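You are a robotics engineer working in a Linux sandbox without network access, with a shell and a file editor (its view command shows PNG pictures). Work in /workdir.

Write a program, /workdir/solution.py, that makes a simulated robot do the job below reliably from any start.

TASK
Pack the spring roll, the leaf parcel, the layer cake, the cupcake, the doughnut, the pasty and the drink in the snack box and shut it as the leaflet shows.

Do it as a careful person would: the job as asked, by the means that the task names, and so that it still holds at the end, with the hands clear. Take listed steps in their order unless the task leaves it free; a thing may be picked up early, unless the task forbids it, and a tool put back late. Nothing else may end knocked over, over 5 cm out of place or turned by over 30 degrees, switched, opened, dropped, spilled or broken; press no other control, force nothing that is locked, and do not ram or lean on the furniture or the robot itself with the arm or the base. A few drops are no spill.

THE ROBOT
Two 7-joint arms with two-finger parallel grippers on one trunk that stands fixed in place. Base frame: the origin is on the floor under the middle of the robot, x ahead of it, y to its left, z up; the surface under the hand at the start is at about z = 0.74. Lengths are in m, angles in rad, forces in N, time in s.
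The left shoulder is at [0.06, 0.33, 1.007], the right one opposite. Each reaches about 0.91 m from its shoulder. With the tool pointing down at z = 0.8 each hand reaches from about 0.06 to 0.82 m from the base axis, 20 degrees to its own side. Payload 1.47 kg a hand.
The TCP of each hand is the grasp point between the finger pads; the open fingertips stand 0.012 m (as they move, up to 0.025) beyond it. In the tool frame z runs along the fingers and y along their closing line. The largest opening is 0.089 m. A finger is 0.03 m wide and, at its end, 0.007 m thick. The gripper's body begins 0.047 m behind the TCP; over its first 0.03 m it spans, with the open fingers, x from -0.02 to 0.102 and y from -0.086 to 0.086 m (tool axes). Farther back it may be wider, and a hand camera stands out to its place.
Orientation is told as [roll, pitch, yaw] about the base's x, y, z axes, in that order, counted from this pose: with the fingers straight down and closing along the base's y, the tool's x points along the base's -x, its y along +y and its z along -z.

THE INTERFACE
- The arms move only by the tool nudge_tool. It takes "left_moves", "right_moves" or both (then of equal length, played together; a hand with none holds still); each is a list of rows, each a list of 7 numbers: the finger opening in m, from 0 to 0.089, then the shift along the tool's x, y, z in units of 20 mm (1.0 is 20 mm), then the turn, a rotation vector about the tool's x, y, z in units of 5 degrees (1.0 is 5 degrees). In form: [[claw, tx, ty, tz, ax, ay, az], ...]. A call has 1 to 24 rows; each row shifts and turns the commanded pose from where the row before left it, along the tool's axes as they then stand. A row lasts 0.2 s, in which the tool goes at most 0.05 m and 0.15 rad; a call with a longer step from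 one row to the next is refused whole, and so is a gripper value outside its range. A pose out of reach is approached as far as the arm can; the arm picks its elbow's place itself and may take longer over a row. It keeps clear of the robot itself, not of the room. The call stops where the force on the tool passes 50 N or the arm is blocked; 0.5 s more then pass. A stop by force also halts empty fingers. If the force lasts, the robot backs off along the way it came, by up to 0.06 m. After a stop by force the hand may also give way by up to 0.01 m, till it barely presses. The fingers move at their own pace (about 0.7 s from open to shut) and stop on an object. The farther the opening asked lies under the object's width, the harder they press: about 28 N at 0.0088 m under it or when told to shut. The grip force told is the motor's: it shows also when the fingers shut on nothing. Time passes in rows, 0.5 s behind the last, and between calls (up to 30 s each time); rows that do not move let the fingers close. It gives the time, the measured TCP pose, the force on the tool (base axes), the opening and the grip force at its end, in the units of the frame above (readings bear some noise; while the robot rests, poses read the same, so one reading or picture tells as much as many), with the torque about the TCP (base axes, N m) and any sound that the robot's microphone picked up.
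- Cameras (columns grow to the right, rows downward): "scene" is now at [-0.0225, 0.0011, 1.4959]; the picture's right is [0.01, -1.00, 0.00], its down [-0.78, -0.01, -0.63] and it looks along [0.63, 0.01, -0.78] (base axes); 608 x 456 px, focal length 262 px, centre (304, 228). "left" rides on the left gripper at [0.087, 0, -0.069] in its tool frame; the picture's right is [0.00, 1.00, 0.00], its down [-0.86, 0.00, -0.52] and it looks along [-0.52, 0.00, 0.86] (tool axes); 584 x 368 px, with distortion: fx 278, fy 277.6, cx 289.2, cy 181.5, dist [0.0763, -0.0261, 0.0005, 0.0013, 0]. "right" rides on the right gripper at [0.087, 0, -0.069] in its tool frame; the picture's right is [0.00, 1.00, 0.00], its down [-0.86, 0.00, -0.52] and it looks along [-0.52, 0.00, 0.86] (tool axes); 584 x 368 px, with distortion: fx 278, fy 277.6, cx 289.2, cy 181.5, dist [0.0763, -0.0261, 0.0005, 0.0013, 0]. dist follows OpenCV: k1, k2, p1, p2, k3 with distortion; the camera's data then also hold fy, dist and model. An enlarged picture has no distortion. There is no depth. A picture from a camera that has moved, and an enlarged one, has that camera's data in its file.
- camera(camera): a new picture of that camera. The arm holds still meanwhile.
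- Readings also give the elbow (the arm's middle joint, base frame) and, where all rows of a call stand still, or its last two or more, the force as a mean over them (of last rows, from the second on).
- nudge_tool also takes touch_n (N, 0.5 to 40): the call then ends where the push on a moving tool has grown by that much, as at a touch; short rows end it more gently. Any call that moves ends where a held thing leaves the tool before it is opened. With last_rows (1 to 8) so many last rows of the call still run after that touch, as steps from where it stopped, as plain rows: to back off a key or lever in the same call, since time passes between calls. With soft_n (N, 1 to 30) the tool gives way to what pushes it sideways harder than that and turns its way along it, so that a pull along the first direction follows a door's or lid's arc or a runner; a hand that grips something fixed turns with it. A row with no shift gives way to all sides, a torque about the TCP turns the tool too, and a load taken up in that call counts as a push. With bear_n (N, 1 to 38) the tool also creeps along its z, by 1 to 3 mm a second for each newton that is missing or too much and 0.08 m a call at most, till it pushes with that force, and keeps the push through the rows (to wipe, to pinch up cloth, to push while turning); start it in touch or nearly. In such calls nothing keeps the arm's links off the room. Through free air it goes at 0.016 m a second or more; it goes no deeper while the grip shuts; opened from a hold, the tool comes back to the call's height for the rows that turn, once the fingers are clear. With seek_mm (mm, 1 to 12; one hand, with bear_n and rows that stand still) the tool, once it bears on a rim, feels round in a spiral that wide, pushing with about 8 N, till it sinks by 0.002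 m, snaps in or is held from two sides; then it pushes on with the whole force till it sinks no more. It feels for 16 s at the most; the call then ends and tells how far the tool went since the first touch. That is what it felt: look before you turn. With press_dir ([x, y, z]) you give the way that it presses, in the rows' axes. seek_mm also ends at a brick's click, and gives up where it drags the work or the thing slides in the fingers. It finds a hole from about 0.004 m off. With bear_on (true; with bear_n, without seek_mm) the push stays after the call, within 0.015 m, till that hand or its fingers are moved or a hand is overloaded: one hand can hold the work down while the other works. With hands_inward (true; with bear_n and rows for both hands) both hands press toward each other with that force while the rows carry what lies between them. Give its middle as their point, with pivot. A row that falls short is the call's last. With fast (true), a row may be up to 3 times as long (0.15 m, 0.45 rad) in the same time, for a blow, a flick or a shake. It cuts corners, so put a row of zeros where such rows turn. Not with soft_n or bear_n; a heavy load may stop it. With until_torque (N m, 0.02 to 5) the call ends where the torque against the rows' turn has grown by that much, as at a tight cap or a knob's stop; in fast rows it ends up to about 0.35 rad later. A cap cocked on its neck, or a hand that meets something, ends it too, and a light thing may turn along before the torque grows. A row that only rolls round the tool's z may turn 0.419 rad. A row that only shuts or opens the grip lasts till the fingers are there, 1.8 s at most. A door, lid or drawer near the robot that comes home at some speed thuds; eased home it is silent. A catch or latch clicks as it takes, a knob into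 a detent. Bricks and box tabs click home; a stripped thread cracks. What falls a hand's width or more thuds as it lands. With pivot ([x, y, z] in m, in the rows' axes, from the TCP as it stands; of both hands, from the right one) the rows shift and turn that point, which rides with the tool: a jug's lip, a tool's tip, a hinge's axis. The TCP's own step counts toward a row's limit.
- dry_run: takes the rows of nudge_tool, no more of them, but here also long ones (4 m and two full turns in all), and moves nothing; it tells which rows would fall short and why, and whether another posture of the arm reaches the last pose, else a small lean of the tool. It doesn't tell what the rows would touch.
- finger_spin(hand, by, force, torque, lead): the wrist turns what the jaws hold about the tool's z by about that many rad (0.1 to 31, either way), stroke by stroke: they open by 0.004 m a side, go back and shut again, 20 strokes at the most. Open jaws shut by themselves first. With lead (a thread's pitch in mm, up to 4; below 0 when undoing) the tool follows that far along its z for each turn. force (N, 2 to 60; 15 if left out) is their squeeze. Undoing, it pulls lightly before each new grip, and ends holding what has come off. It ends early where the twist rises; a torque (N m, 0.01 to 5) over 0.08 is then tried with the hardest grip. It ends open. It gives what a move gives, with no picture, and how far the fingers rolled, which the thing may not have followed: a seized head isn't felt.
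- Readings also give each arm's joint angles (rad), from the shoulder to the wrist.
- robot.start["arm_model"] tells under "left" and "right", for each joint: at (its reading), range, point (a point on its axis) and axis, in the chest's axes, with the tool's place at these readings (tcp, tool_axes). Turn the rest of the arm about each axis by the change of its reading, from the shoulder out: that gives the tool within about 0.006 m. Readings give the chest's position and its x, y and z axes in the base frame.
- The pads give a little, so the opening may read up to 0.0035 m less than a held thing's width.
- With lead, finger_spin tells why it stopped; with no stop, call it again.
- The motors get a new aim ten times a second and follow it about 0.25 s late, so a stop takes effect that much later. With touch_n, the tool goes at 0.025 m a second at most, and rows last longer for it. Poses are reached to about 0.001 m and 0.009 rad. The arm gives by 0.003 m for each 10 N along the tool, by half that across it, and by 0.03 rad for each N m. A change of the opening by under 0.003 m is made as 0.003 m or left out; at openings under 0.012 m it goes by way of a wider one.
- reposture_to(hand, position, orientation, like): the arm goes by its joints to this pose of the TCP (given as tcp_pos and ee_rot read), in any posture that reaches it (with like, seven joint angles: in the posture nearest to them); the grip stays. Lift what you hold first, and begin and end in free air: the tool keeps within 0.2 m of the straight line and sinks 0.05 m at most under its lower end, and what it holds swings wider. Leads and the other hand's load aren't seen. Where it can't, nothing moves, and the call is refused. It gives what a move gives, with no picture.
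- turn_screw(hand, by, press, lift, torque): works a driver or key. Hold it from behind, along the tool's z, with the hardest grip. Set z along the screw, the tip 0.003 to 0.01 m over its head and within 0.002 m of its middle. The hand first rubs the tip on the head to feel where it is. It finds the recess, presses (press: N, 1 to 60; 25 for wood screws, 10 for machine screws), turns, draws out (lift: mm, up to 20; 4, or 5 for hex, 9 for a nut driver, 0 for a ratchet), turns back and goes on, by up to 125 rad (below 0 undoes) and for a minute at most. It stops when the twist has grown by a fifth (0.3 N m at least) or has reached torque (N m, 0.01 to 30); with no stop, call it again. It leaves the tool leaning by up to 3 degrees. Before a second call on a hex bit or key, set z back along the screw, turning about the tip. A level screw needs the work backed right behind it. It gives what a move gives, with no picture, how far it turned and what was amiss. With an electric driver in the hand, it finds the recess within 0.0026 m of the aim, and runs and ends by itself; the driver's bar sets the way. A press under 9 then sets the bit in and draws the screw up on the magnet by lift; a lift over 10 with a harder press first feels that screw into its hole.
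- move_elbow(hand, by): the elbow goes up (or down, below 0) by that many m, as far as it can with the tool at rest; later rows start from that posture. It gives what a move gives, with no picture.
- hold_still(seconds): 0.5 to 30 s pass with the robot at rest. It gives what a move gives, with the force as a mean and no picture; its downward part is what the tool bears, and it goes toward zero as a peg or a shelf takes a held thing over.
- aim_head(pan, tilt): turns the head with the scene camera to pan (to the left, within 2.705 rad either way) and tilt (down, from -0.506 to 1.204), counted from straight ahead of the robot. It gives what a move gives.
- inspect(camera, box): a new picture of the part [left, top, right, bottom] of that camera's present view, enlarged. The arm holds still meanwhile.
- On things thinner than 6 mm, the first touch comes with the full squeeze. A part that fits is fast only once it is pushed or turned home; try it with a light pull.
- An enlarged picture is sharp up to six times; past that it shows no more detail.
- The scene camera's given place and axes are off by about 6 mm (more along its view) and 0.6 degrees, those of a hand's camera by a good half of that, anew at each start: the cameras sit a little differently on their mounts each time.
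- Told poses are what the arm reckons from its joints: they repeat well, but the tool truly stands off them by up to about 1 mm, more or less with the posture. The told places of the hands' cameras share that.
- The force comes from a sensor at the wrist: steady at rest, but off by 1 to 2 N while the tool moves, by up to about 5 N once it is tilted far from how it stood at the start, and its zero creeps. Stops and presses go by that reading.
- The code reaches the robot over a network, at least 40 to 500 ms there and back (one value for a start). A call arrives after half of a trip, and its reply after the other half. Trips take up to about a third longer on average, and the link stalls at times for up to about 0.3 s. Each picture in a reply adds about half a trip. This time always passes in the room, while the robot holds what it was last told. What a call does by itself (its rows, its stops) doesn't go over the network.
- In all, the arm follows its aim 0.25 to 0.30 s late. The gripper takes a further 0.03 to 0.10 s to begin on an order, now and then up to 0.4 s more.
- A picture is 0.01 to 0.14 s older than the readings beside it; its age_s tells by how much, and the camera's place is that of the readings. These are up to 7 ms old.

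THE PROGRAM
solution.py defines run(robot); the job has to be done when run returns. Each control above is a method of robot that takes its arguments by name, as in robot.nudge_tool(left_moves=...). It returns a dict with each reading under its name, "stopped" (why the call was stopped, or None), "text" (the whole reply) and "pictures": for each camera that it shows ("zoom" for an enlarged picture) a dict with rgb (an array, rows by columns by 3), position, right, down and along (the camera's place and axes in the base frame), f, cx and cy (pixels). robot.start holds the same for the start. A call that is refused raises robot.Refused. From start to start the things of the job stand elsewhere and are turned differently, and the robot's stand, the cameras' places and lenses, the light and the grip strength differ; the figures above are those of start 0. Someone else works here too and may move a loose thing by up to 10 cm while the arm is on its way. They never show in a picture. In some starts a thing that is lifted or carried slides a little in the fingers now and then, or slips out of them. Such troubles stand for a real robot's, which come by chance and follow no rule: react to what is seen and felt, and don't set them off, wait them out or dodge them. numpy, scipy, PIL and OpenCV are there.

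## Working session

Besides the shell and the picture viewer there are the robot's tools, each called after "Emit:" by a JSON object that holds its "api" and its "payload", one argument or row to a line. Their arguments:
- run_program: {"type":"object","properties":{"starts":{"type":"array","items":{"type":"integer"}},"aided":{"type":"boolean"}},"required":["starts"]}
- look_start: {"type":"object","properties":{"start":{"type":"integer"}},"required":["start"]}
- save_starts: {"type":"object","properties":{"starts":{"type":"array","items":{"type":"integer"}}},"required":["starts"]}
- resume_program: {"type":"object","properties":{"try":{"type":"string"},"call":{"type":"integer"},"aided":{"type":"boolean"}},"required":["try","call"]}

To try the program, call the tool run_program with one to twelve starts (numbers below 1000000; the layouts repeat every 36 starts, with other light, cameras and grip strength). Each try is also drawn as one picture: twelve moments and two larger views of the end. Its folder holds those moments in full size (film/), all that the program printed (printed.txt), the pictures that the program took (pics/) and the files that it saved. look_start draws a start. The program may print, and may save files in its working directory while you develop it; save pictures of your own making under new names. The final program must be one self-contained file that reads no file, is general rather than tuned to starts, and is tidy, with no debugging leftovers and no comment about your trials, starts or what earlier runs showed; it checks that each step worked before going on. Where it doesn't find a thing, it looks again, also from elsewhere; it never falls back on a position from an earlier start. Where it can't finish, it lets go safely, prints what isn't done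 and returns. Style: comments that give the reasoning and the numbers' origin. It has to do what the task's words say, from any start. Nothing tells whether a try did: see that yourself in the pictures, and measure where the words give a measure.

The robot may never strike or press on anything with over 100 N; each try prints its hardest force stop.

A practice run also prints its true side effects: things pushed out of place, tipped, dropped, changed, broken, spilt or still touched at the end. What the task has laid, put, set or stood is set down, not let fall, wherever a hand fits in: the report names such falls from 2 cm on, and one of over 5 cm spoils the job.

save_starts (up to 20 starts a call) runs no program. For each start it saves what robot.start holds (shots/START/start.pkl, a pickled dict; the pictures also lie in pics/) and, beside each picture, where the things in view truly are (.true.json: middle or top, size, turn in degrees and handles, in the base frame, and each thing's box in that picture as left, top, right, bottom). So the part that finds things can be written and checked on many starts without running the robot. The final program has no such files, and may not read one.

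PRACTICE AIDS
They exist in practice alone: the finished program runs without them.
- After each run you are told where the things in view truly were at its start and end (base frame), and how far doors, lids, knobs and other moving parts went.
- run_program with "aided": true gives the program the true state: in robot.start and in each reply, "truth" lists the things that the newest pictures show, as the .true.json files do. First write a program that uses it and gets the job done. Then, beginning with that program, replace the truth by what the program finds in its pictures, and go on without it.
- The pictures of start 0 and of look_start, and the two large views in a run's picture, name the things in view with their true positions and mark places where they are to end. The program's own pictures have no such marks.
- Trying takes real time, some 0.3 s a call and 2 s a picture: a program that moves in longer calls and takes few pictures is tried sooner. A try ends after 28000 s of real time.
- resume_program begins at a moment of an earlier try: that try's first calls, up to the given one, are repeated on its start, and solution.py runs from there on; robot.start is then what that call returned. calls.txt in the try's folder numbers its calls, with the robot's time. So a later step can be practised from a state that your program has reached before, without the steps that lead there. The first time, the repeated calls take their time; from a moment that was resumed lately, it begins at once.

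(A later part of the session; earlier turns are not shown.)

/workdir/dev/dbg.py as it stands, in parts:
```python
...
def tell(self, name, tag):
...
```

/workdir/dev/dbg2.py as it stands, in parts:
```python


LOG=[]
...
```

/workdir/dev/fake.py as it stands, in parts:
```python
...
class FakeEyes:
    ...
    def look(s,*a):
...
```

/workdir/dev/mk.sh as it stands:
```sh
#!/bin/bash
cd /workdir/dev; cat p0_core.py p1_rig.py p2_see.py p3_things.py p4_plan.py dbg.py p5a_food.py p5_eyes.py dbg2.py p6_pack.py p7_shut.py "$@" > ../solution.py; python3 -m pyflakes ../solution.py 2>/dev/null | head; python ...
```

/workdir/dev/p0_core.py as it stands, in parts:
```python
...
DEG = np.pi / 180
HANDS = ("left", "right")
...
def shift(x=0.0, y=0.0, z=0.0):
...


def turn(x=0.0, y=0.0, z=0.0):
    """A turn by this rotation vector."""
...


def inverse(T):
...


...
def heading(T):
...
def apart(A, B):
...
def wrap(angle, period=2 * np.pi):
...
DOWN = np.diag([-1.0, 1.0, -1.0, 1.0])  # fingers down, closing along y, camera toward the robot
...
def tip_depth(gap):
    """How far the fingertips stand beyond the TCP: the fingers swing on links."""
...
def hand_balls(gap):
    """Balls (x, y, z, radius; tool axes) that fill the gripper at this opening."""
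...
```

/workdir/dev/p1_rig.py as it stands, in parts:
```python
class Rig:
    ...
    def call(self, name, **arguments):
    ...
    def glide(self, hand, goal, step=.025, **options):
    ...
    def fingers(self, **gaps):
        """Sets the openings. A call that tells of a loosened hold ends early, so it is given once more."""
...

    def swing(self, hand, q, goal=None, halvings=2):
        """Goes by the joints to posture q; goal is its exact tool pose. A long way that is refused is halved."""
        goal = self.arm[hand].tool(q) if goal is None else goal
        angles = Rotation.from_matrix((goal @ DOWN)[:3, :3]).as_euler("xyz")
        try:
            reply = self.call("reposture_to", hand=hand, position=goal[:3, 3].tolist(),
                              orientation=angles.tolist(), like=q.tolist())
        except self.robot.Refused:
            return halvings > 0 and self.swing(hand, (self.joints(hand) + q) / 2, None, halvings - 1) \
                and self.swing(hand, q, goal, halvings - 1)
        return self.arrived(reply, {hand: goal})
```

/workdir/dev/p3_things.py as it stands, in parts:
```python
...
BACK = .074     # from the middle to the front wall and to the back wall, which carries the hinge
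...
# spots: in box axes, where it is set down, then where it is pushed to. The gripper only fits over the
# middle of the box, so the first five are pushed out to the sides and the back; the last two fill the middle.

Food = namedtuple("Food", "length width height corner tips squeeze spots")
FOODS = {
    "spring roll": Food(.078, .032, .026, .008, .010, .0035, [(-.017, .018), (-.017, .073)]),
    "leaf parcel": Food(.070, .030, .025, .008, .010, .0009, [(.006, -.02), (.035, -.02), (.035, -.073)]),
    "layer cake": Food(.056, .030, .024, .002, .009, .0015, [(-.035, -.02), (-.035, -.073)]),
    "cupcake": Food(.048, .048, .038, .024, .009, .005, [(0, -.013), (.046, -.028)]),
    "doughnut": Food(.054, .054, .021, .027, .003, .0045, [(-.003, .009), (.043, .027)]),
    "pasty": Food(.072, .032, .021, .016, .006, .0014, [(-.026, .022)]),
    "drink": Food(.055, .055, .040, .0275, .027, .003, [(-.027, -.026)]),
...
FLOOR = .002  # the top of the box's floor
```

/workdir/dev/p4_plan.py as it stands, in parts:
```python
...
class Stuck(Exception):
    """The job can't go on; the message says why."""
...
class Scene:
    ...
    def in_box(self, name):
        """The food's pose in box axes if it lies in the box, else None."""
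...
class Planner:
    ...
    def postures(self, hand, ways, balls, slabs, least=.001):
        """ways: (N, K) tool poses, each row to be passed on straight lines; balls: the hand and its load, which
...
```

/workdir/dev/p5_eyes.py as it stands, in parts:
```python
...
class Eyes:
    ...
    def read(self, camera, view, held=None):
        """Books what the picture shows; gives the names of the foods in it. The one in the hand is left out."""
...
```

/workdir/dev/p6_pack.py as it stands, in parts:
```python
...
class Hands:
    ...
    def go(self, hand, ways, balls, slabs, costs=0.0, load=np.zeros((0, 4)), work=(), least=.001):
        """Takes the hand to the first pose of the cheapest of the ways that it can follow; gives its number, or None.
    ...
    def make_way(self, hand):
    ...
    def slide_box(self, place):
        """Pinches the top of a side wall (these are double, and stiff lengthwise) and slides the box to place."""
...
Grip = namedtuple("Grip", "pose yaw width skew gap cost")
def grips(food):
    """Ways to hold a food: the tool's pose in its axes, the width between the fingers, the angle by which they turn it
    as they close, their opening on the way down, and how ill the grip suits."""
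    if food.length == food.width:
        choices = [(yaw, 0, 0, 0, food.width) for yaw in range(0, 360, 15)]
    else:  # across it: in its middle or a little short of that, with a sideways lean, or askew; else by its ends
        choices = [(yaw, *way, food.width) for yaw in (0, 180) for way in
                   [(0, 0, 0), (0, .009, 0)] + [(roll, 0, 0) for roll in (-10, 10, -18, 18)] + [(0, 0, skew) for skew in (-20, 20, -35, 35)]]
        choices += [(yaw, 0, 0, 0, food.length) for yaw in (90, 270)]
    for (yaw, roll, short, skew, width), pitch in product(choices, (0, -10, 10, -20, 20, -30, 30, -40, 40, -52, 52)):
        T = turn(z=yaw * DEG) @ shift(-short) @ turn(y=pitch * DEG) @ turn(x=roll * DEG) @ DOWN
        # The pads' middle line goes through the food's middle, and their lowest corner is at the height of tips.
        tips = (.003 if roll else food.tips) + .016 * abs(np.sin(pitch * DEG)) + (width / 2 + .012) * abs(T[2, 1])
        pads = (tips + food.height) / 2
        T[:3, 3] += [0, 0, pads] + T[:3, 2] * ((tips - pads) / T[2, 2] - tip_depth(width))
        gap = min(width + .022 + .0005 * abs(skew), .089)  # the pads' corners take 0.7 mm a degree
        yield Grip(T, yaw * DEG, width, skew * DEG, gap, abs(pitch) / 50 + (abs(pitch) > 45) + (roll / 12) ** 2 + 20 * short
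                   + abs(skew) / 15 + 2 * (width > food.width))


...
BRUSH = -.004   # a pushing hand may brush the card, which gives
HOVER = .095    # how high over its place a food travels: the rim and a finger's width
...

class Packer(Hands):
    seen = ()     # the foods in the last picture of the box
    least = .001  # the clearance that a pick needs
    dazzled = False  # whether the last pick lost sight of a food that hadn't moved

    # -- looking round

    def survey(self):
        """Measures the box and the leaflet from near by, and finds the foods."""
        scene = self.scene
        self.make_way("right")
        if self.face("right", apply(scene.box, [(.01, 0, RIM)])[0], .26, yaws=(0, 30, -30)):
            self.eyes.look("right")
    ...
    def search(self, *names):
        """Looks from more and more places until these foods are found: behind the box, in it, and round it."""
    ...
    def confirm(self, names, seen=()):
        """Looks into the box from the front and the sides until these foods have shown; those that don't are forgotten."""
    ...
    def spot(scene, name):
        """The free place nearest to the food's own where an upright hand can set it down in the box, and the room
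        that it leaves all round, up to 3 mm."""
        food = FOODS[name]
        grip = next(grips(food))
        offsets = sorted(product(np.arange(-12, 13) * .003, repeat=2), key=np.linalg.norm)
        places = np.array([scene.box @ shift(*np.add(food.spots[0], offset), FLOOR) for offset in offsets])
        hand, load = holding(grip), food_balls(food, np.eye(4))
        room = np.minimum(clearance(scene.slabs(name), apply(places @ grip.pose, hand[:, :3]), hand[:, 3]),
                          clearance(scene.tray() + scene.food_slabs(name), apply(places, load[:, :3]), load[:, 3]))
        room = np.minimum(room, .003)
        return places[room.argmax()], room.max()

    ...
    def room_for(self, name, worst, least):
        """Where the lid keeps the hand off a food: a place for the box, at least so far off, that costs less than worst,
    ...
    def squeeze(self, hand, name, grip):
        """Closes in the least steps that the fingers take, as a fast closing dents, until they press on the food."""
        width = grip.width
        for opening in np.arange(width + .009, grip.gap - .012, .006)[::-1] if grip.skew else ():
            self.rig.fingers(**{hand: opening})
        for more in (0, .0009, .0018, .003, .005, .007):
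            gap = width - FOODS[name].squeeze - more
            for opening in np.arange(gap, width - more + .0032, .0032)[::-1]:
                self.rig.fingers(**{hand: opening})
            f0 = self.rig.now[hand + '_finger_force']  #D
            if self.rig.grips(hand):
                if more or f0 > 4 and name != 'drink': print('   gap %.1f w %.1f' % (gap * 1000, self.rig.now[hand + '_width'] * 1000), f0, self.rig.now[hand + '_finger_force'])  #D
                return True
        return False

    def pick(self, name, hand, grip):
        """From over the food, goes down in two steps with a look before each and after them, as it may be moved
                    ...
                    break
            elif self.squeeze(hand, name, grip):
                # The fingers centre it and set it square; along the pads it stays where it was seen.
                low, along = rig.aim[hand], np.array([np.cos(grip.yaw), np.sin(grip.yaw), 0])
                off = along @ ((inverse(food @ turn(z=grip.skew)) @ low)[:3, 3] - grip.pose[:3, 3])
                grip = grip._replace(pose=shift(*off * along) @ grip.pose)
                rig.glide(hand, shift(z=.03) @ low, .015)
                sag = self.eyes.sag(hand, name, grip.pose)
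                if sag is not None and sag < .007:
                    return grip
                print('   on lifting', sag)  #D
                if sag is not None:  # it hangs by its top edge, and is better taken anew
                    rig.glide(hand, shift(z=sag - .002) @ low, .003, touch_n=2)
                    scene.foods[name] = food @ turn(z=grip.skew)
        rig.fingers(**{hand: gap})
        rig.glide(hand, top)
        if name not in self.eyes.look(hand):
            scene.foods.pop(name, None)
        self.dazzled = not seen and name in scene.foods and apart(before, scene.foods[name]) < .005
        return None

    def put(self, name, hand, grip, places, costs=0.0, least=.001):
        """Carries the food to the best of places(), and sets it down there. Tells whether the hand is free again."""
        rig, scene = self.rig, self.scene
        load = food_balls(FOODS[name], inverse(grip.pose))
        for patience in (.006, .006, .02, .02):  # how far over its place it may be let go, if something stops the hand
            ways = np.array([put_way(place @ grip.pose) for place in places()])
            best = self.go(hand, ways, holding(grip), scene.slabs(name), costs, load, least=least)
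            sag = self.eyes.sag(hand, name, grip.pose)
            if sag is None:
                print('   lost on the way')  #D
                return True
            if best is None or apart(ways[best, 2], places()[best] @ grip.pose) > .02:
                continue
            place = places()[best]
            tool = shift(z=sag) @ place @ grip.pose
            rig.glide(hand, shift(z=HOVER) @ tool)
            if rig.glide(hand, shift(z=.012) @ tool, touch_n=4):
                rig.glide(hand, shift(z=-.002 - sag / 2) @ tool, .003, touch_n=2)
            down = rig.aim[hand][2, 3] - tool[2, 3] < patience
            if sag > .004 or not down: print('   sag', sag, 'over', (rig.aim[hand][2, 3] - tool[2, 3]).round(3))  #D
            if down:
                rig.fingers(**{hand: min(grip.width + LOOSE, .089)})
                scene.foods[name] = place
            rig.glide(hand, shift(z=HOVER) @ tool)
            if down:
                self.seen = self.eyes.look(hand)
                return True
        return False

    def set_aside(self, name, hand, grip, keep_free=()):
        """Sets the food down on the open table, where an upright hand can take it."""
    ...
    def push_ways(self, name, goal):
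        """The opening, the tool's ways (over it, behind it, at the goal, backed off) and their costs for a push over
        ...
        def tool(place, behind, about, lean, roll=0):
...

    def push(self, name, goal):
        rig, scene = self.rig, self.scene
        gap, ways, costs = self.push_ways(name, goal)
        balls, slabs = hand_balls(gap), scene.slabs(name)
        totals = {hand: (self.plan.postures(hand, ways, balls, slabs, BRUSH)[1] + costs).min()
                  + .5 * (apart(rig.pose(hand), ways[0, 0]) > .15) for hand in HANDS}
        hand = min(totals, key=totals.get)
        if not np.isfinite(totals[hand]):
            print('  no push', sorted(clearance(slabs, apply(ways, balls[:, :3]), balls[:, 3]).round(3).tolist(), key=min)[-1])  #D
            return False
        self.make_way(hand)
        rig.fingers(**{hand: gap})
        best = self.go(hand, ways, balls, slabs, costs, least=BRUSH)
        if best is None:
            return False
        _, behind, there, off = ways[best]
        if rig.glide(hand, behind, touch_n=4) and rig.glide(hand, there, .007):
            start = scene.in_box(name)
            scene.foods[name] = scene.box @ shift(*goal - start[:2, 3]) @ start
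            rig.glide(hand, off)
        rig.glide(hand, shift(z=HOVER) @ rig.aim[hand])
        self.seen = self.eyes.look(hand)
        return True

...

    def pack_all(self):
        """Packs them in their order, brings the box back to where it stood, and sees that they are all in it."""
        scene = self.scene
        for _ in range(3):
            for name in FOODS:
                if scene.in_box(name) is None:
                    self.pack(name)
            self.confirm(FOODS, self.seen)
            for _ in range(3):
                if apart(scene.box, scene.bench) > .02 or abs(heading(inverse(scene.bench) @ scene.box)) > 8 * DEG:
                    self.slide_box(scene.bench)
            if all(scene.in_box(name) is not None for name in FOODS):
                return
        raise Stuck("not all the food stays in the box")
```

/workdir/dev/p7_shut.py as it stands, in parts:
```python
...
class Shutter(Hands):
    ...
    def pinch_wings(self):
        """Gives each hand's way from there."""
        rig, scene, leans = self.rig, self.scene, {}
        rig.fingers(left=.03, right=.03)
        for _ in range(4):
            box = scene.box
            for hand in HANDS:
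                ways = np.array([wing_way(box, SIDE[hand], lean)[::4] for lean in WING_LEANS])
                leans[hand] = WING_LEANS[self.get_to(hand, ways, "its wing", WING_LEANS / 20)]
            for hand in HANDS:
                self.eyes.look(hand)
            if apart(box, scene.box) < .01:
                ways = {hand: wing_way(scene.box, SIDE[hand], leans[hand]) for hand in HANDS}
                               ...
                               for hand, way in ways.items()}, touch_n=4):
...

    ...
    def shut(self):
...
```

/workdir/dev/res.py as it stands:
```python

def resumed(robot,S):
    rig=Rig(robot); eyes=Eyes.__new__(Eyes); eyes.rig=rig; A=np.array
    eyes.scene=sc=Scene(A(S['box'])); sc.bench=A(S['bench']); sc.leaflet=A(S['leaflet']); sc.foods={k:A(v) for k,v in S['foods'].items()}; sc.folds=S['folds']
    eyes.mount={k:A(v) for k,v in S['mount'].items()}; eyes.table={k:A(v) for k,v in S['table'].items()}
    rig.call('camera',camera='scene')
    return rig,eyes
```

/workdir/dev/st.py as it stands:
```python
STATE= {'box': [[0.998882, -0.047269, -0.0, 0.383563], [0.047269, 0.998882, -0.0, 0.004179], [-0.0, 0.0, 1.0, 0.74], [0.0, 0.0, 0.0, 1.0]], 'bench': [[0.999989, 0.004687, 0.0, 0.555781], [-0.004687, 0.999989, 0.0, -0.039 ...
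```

```bash
cd /workdir/dev; cp p6_pack.py old2_p6.py; cp p3_things.py old_p3.py; python3 - <<'E'
s=open('p3_things.py').read()
s=s.replace('''Food = namedtuple("Food", "length width height corner tips squeeze spots")''','''# shuns: a grip that is the last resort. A sideways lean bears on the stiff parcel's edges and loosens as it settles;
# the pasty's ends are pointed.

Food = namedtuple("Food", "length width height corner tips squeeze spots shuns", defaults=[None])''').replace('''the last two fill the middle.

# shuns''','''the last two fill the middle.
# shuns''')
s=s.replace("(.035, -.02), (.035, -.073)]),","(.035, -.02), (.035, -.073)], \"lean\"),").replace("[(-.026, .022)]),","[(-.026, .022)], \"ends\"),")
open('p3_things.py','w').write(s)
s=open('p6_pack.py').read()
s=s.replace('''        yield Grip(T, yaw * DEG, width, skew * DEG, gap, abs(pitch) / 50 + (abs(pitch) > 45) + (roll / 12) ** 2 + 20 * short
                   + abs(skew) / 15 + 2 * (width > food.width))
''','''        kind = "lean" if roll else "ends" if width > food.width else "plain"
        yield Grip(T, yaw * DEG, width, skew * DEG, gap, abs(pitch) / 50 + (abs(pitch) > 45) + (roll / 12) ** 2 + 20 * short
                   + abs(skew) / 15 + 2 * (kind == "ends") + 4 * (kind == food.shuns))
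''')
s=s.replace('''class Packer(Hands):
    seen = ()     # the foods in the last picture of the box
    least = .001  # the clearance that a pick needs
    dazzled = False  # whether the last pick lost sight of a food that hadn't moved
''','''def off_walls(food, pose, place):
    """The nearest place (box axes) at which a food, turned like pose, leaves 7 mm for the flap and the wings."""
    reach = np.abs(pose[:2, :2]) @ [food.length / 2 - food.corner, food.width / 2 - food.corner] + food.corner
    return np.clip(place, reach - [BACK - .008, .093], [BACK, .093] - reach)


class Packer(Hands):
    def __init__(self, rig, eyes):
        super().__init__(rig, eyes)
        self.seen = ()        # the foods in the last picture of the box
        self.least = .001     # the clearance that a pick needs
        self.dazzled = False  # whether the last pick lost sight of a food that hadn't moved
        self.slips = dict.fromkeys(FOODS, 0)
''')
s=s.replace('''        offsets = sorted(product(np.arange(-12, 13) * .003, repeat=2), key=np.linalg.norm)
        places = np.array([scene.box @ shift(*np.add(food.spots[0], offset), FLOOR) for offset in offsets])
''','''        near = np.add(food.spots[0], sorted(product(np.arange(-12, 13) * .003, repeat=2), key=np.linalg.norm))
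        places = np.array([scene.box @ shift(u, v, FLOOR) for u, v in off_walls(food, np.eye(4), near)])
''')
s=s.replace('''until they press on the food."""
        width = grip.width''','''until they press on the food.
        One that has slipped out on lifting is held a step or two firmer."""
        width = grip.width''')
s=s.replace("for more in (0, .0009, .0018, .003, .005, .007):","for more in (0, .0009, .0018, .003, .005, .007)[min(self.slips[name], 2):]:")
s=s.replace('''                if sag is not None and sag < .007:
                    return grip
                print('   on lifting', sag)  #D
''','''                if sag is not None and sag < .007:
                    if scene.in_box(name) is not None:
                        rig.glide(hand, shift(z=HOVER) @ low)
                    return grip
                print('   on lifting', sag)  #D
                self.slips[name] += 1
''')
s=s.replace('''        for patience in (.006, .006, .02, .02):  # how far over its place it may be let go, if something stops the hand
''','''        for _ in range(4):
''').replace('''            down = rig.aim[hand][2, 3] - tool[2, 3] < patience
            if sag > .004 or not down:''','''            down = rig.aim[hand][2, 3] - tool[2, 3] < .015  # stopped higher up, it would stand on another food or fall
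            if sag > .004 or rig.aim[hand][2, 3] - tool[2, 3] > .004:''')
a=s.index("    def push(self, name, goal):"); b=s.index("    def pack_all(self):")
s=s[:a]+'''    def enter(self, name, gap, ways, costs):
        """Takes the handier hand, with this opening, to the start of one of the ways into the box; gives both."""
        rig, balls, slabs = self.rig, hand_balls(gap), self.scene.slabs(name)
        totals = {hand: (self.plan.postures(hand, ways, balls, slabs, BRUSH)[1] + costs).min()
                  + .5 * (apart(rig.pose(hand), ways[0, 0]) > .15) for hand in HANDS}
        hand = min(totals, key=totals.get)
        if np.isfinite(totals[hand]):
            self.make_way(hand)
            rig.fingers(**{hand: gap})
            best = self.go(hand, ways, balls, slabs, costs, least=BRUSH)
            if best is not None:
                return hand, ways[best]
        print('  no push', name)  #D
        return None, None

    def leave(self, hand, name, place):
        """Takes the hand out of the box, and looks whether the food did get to this place."""
        pose = self.scene.in_box(name)
        self.scene.foods[name] = self.scene.box @ shift(*place - pose[:2, 3]) @ pose
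        self.rig.glide(hand, shift(z=HOVER) @ self.rig.aim[hand])
        self.seen = self.eyes.look(hand)

    def push(self, name, goal):
        rig, (hand, way) = self.rig, self.enter(name, *self.push_ways(name, goal))
        if hand:
            _, behind, there, off = way
            done = rig.glide(hand, behind, touch_n=4) and rig.glide(hand, there, .007)
            if done:
                rig.glide(hand, off)
            self.leave(hand, name, goal if done else self.scene.in_box(name)[:2, 3])
        return bool(hand)

    def drag(self, name, goal):
        """Where no finger fits behind a food, the shut fingers draw it along by its top; 1.2 N on it is enough."""
        rig, box, start = self.rig, self.scene.box, self.scene.in_box(name)[:2, 3]
        end = goal + .002 * (goal - start) / np.linalg.norm(goal - start)  # the first 2 mm only shear it
        choices = np.array(list(product(range(0, 360, 90), (0, 15, 30))))
        ways = np.array([[box @ shift(*place, FLOOR + FOODS[name].height + up) @ turn(y=-lean * DEG) @ turn(z=yaw * DEG)
                          @ DOWN @ shift(z=-tip_depth(0)) for place, up in ((start, .07), (start, 0), (end, 0))]
                         for yaw, lean in choices])
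        hand, way = self.enter(name, 0, ways, choices[:, 1] / 30)
        if hand:
            rig.glide(hand, shift(z=.03) @ way[1])
            idle = rig.bears(hand)
            for _ in range(8):  # the reading wavers while the hand moves, so each stop is checked at rest
                if rig.glide(hand, shift(z=-.004) @ way[1], .001, touch_n=1.5) or rig.bears(hand) > idle + 1.2:
                    break
            print('  drag', name, ((goal - start) * 1e3).round(), (rig.aim[hand] - way[1])[2, 3].round(4), round(rig.bears(hand) - idle, 1))  #D
            rig.glide(hand, shift(*(way[2] - way[1])[:3, 3]) @ rig.aim[hand], .004)
            self.leave(hand, name, goal)
        return bool(hand)

    def stow(self, name):
        """Takes a food that lies in the box to its own place, by way of those of its spots that lie ahead of it."""
        tell(self, name, 'set')  #D
        food, pose = FOODS[name], self.scene.in_box(name)
        nearest = np.linalg.norm(food.spots - pose[:2, 3], axis=1).argmin()
        for spot in food.spots[max(nearest, 1):] or food.spots:
            for _ in range(2):
                pose = self.scene.in_box(name)
                if pose is None:
                    return
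                goal = off_walls(food, pose, spot)
                if np.linalg.norm(pose[:2, 3] - goal) < .008 or not (self.push(name, goal) or self.drag(name, goal)):
                    break
                tell(self, name, 'pushed')  #D

    def astray(self, name):
        """Whether a food in the box lies crosswise, or far from where it is meant to."""
        food, pose = FOODS[name], self.scene.in_box(name)
        places = np.array([(inverse(self.scene.box) @ self.spot(self.scene, name)[0])[:2, 3], *food.spots])
        return np.linalg.norm(places - pose[:2, 3], axis=1).min() > .025 \\
            or food.length > food.width and abs(wrap(heading(pose), np.pi)) > 25 * DEG

    def pack(self, name):
        scene, cramped, misses = self.scene, False, 0
        self.least, self.dazzled = .001, False
        for attempt in range(12):
            self.search(name)
            if name not in scene.foods:
                raise Stuck(f"the {name} can't be found")
            inside = scene.in_box(name) is not None
            if inside and not (attempt < 8 and self.astray(name) and self.options(scene, name)):
                tell(self, name, 'set') if len(FOODS[name].spots) == 1 else 0  #D
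                return self.stow(name) if len(FOODS[name].spots) > 1 else None
            for other in FOODS:
                if other != name and scene.in_box(other) is not None and self.spot(scene, name)[1] < 0:
                    self.stow(other)
            options = [] if cramped else self.options(scene, name)
            cost = options[0].cost if options else np.inf
            room = self.room_for(name, cost, .06 if cramped else .02) if cost > 2.8 and not inside else None
            taken, keep_free = name, ()
            if room:
                place, keep_free, blocking = room
                print(name, 'room', (inverse(scene.bench) @ place)[:2, 3].round(2), blocking)  #D
                if not blocking:
                    self.slide_box(place)
                    cramped = False
                    continue
                taken, options = blocking[0], self.options(scene, blocking[0])
            option = self.reach(taken, options[misses // 3 * 4:] or options)  # after three misses, other grips
            cramped = option is None and bool(options) and not cramped
            if option is None:  # next, with the box elsewhere, or so close by things that the hand may brush them
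                print('   no route')  #D
                self.least = max(self.least - .003, -.008)
                continue
            _, hand, grip, straight = option
            print(taken[:5], hand[0], '%.1f %.1f' % (option.cost, grip.cost), 'ok' if straight else 'aside\\n', *(['room %.0f' % (self.spot(scene, name)[1] * 1000)] if self.spot(scene, name)[1] < .003 else []), end='')  #D
            grip = self.pick(taken, hand, grip)
            if grip is None:
                misses += 1
                continue
            if straight and taken == name and self.put(name, hand, grip, lambda: [self.spot(scene, name)[0] @ turn(z=-grip.yaw)],
                                                       least=self.spot(scene, name)[1] - .006):
                if scene.in_box(name) is not None:
                    self.confirm([name], self.seen)
            else:
                self.set_aside(taken, hand, grip, keep_free)
        raise Stuck(f"the {name} didn't get into the box")

    def clear_slots(self):
        """The flap and the wings reach nearly to the floor, so no food may lie against the front or a side."""
        for name in [*FOODS] * 2:
            pose = self.scene.in_box(name)
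            if pose is not None:
                goal = off_walls(FOODS[name], pose, pose[:2, 3])
                if np.linalg.norm(goal - pose[:2, 3]) > .003:
                    self.drag(name, goal)

'''+s[b:]
s=s.replace('''            self.confirm(FOODS, self.seen)
            for _ in range(3):''','''            self.confirm(FOODS, self.seen)
            self.clear_slots()
            for _ in range(3):''')
open('p6_pack.py','w').write(s)
s=open('p1_rig.py').read()
s=s.replace('''    def swing(self''','''    def bears(self, hand):
        """The upward force on the resting hand."""
        return self.call("hold_still", seconds=.5)[hand + "_force"][2]

    def swing(self''')
open('p1_rig.py','w').write(s)
E
cat > e22.py <<'E'

def run(robot):
    rig,eyes=resumed(robot,STATE); P=Packer(rig,eyes); P.pack('spring roll'); P.pack_all(); Shutter(rig,eyes).shut()
E
./mk.sh res.py st.py e22.py
```

```text
(no output)
```

Emit:
{"api": "resume_program", "payload": {
  "try": "044_start52",
  "call": 97,
  "aided": true
}}

```text
start 52: the program ran to its end; ended at 768 s after 398 calls; force stops 0; side effects: none; picture: runs/050_start52/film.png
truly, at the start (base frame, m): snack box inside top [0.559, -0.04, 0.742], turned -90.0 degrees; leaf parcel middle [0.417, -0.215, 0.752], turned -145.0 degrees; layer cake middle [0.628, -0.324, 0.752], turned -144.0 degrees; cupcake middle [0.707, 0.077, 0.759], turned 96.0 degrees; doughnut middle [0.814, 0.117, 0.751], turned -142.0 degrees; pasty middle [0.545, 0.195, 0.75], turned -22.0 degrees; drink middle [0.382, 0.247, 0.76], turned -5.0 degrees; snack box middle [0.555, -0.04, 0.741], turned -90.0 degrees; snack box left lid wing middle [0.628, 0.085, 0.886], turned to 0.0 degrees (shut 90.0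, open 0.0); snack box left wall top middle [0.555, 0.064, 0.811], turned to 90.0 degrees (shut 90.0, open 0.0); snack box left outer wall middle [0.555, 0.066, 0.776], turned to 89.6 degrees (shut 90.0, open 0.0); snack box left inner wall middle [0.555, 0.061, 0.776], turned to 90.0 degrees (shut 90.0, open 0.0); snack box tuck flap middle [0.629, -0.04, 0.988], turned to 0.0 degrees (shut 90.0, open 0.0); snack box right lid wing middle [0.629, -0.164, 0.886], turned to 0.0 degrees (shut 90.0, open 0.0); snack box lid middle [0.629, -0.04, 0.883], turned to 0.0 degrees (shut 90.0, open 0.0); snack box right wall top middle [0.555, -0.144, 0.811], turned to 90.0 degrees (shut 90.0, open 0.0)
truly, at the end (base frame, m): spring roll middle [0.53, 0.027, 0.755], turned 6.0 degrees; doughnut middle [0.599, -0.01, 0.753], turned -109.0 degrees; pasty middle [0.53, -0.03, 0.752], turned 179.0 degrees; snack box middle [0.557, -0.037, 0.741], turned -90.0 degrees; short teal divider middle [0.485, 0.455, 0.768], turned -90.0 degrees; long white divider middle [0.525, 0.455, 0.768], turned -90.0 degrees; snack box right front ear middle [0.516, -0.141, 0.775], turned to 89.6 degrees (shut 90.0, open 0.0); snack box right wall top middle [0.557, -0.141, 0.811], turned to 90.4 degrees (shut 90.0, open 0.0); divider rack middle [0.525, 0.455, 0.75], turned -90.0 degrees; long white divider middle [0.565, 0.455, 0.768], turned -90.0 degrees; snack box right lid wing middle [0.554, -0.135, 0.783], turned to 88.5 degrees (shut 90.0, open 0.0); snack box right outer wall middle [0.557, -0.143, 0.776], turned to 89.6 degrees (shut 90.0, open 0.0); snack box left wall top middle [0.557, 0.067, 0.811], turned to 89.9 degrees (shut 90.0, open 0.0); snack box front wall middle [0.483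, -0.037, 0.776], turned to 89.2 degrees (shut 90.0, open 0.0); snack box tuck flap middle [0.485, -0.037, 0.776], turned to 89.8 degrees (shut 90.0, open 0.0); snack box left lid wing middle [0.555, 0.061, 0.783], turned to 88.9 degrees (shut 90.0, open 0.0)
truly, parts that move: snack box left lid wing turns from 90 (shut) to 0 (open) degrees: 0 at the start, -0.1 to 94.7 on the way, 88.9 at the end; snack box left wall top turns from 90 (shut) to 0 (open) degrees: 90 at the start, 89.7 to 90 on the way, 89.9 at the end; snack box left outer wall turns from 90 (shut) to 0 (open) degrees: 89.6 at the start, 89.6 to 89.6 on the way, 89.6 at the end; snack box left inner wall turns from 90 (shut) to 0 (open) degrees: 90 at the start, 89.7 to 90 on the way, 89.7 at the end; snack box tuck flap turns from 90 (shut) to 0 (open) degrees: 0 at the start, 0 to 126.9 on the way, 89.8 at the end; snack box right lid wing turns from 90 (shut) to 0 (open) degrees: 0 at the start, 0 to 94.3 on the way, 88.5 at the end; snack box lid turns from 90 (shut) to 0 (open) degrees: 0 at the start, 0 to 89.9 on the way, 89.9 at the end; snack box right wall top turns from 90 (shut) to 0 (open) degrees: 90 at the start, 89.9 to 90.5 on the way, 90.4 at the end
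 s -17,-15/6 TILT 180 t150
  no push spring roll
  drag spring roll [17. 16.] -0.0002 0.1
 p -16,-14/5 TILT 180 t182
  no push spring roll
  drag spring roll [16. 14.] -0.0007 0.2
 p -13,-12/5 TILT 180 t205
leaf  r 1.0 0.0 ok s p p t281
layer r 0.8 0.0 ok   gap 27.6 w 28.0 0.2 1.0
 s p t338
cupca l 0.7 0.0 ok   moved at stage 1 True 0.069
cupca l 0.7 0.0 ok s 2,4/0 p t399
dough l 2.6 0.4 aside
dough l 1.2 0.2 ok s -4,-10/0 p t493
pasty l 0.9 0.0 ok s 1,-13/3 t536
 s -13,-10/5 TILT 180 t536
  no push spring roll
  drag spring roll [13. 11.] 0.0005 0.0
 p -12,-11/5 TILT 180 t571
  no push spring roll
  drag spring roll [12. 11.] -0.0001 0.5
 p -9,-9/5 TILT 180 t604
 s t604
 s t604
 s t604
 s t604
 s 1,-14/3 t604
 p -1,-11/2 t617
 p -1,-11/2 t625
drink l 0.5 0.0 ok room -1 s -11,-5/0 t663
shut 0.82 0.84 0.74 0.63
```

```bash
cd /workdir/dev; python3 - <<'E'
s=open('p6_pack.py').read()
s=s.replace('''            for _ in range(8):  # the reading wavers while the hand moves, so each stop is checked at rest
                if rig.glide(hand, shift(z=-.004) @ way[1], .001, touch_n=1.5) or rig.bears(hand) > idle + 1.2:
                    break
''','''            rig.glide(hand, way[1], .002, touch_n=2)
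            for _ in range(12):  # so light a force can only be read at rest
                if rig.bears(hand) > idle + 1.3:
                    break
                rig.glide(hand, shift(z=-.0007) @ rig.aim[hand])
''').replace("1.2 N on it is enough","1.3 N on it is enough")
s=s.replace('''                if np.linalg.norm(pose[:2, 3] - goal) < .008 or not (self.push(name, goal) or self.drag(name, goal)):
                    break
''','''                if np.linalg.norm(pose[:2, 3] - goal) < .008:
                    break
                if not (len(food.spots) > 1 and self.push(name, goal) or self.drag(name, goal)):
                    break
''')
open('p6_pack.py','w').write(s)
E
cat > e22.py <<'E'

def run(robot):
    rig,eyes=resumed(robot,STATE); P=Packer(rig,eyes); P.pack('spring roll')
E
./mk.sh res.py st.py e22.py
```

```text
(no output)
```

Emit:
{"api": "resume_program", "payload": {
  "try": "044_start52",
  "call": 97,
  "aided": true
}}

```text
start 52: the program ran to its end; ended at 179 s after 22 calls; force stops 0; side effects: none; picture: runs/051_start52/film.png
truly, at the start (base frame, m): snack box inside top [0.559, -0.04, 0.742], turned -90.0 degrees; leaf parcel middle [0.417, -0.215, 0.752], turned -145.0 degrees; layer cake middle [0.628, -0.324, 0.752], turned -144.0 degrees; cupcake middle [0.707, 0.077, 0.759], turned 96.0 degrees; doughnut middle [0.814, 0.117, 0.751], turned -142.0 degrees; pasty middle [0.545, 0.195, 0.75], turned -22.0 degrees; drink middle [0.382, 0.247, 0.76], turned -5.0 degrees; snack box middle [0.555, -0.04, 0.741], turned -90.0 degrees; snack box left lid wing middle [0.628, 0.085, 0.886], turned to 0.0 degrees (shut 90.0, open 0.0); snack box left wall top middle [0.555, 0.064, 0.811],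 turned to 90.0 degrees (shut 90.0, open 0.0); snack box left outer wall middle [0.555, 0.066, 0.776], turned to 89.6 degrees (shut 90.0, open 0.0); snack box left inner wall middle [0.555, 0.061, 0.776], turned to 90.0 degrees (shut 90.0, open 0.0); snack box tuck flap middle [0.629, -0.04, 0.988], turned to 0.0 degrees (shut 90.0, open 0.0); snack box right lid wing middle [0.629, -0.164, 0.886], turned to 0.0 degrees (shut 90.0, open 0.0); snack box lid middle [0.629, -0.04, 0.883], turned to 0.0 degrees (shut 90.0, open 0.0); snack box right wall top middle [0.555, -0.144, 0.811], turned to 90.0 degrees (shut 90.0, open 0.0)
truly, at the end (base frame, m): spring roll middle [0.359, 0.076, 0.755], turned 9.0 degrees; snack box inside top [0.389, 0.003, 0.742], turned -87.0 degrees; leaf parcel middle [0.417, -0.215, 0.752], turned -145.0 degrees; doughnut middle [0.814, 0.117, 0.751], turned -142.0 degrees; pasty middle [0.545, 0.195, 0.75], turned -22.0 degrees; drink middle [0.382, 0.247, 0.76], turned -5.0 degrees; snack box middle [0.385, 0.003, 0.741], turned -87.0 degrees; snack box lid middle [0.458, 0.007, 0.883], turned to 0.1 degrees (shut 90.0, open 0.0); snack box left wall top middle [0.379, 0.107, 0.811], turned to 89.9 degrees (shut 90.0, open 0.0); snack box front wall middle [0.311, -0.001, 0.776], turned to 89.9 degrees (shut 90.0, open 0.0); snack box left inner wall middle [0.379, 0.104, 0.776], turned to 89.9 degrees (shut 90.0, open 0.0); snack box left outer wall middle [0.379, 0.109, 0.776], turned to 89.6 degrees (shut 90.0, open 0.0); snack box back wall middle [0.458, 0.007, 0.776], turned to 89.9 degrees (shut 90.0, open 0.0); snack box left lid wing middle [0.452, 0.131, 0.886], turned to 0.0 degrees (shut 90.0, open 0.0); snack box right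 wall top middle [0.39, -0.1, 0.811], turned to 90.2 degrees (shut 90.0, open 0.0); snack box tuck flap middle [0.458, 0.007, 0.988], turned to 0.1 degrees (shut 90.0, open 0.0)
truly, parts that move: snack box left lid wing turns from 90 (shut) to 0 (open) degrees: 0 at the start, 0 to 0 on the way, 0 at the end; snack box left wall top turns from 90 (shut) to 0 (open) degrees: 90 at the start, 89.9 to 90 on the way, 89.9 at the end; snack box left outer wall turns from 90 (shut) to 0 (open) degrees: 89.6 at the start, 89.6 to 89.6 on the way, 89.6 at the end; snack box left inner wall turns from 90 (shut) to 0 (open) degrees: 90 at the start, 89.9 to 90 on the way, 89.9 at the end; snack box tuck flap turns from 90 (shut) to 0 (open) degrees: 0 at the start, 0 to 0.1 on the way, 0.1 at the end; snack box right lid wing turns from 90 (shut) to 0 (open) degrees: 0 at the start, 0 to 0 on the way, 0 at the end; snack box lid turns from 90 (shut) to 0 (open) degrees: 0 at the start, 0 to 0.1 on the way, 0.1 at the end; snack box right wall top turns from 90 (shut) to 0 (open) degrees: 90 at the start, 90 to 90.2 on the way, 90.2 at the end
 s -17,-15/6 TILT 180 t150
  no push spring roll
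  drag spring roll [17. 16.] -0.0014 1.4
 p -6,-6/4 TILT 180 t167
 p -3,1/7 TILT 180 t178
```

```bash
cd /workdir/dev; ./mk.sh
```

```text
(no output)
```

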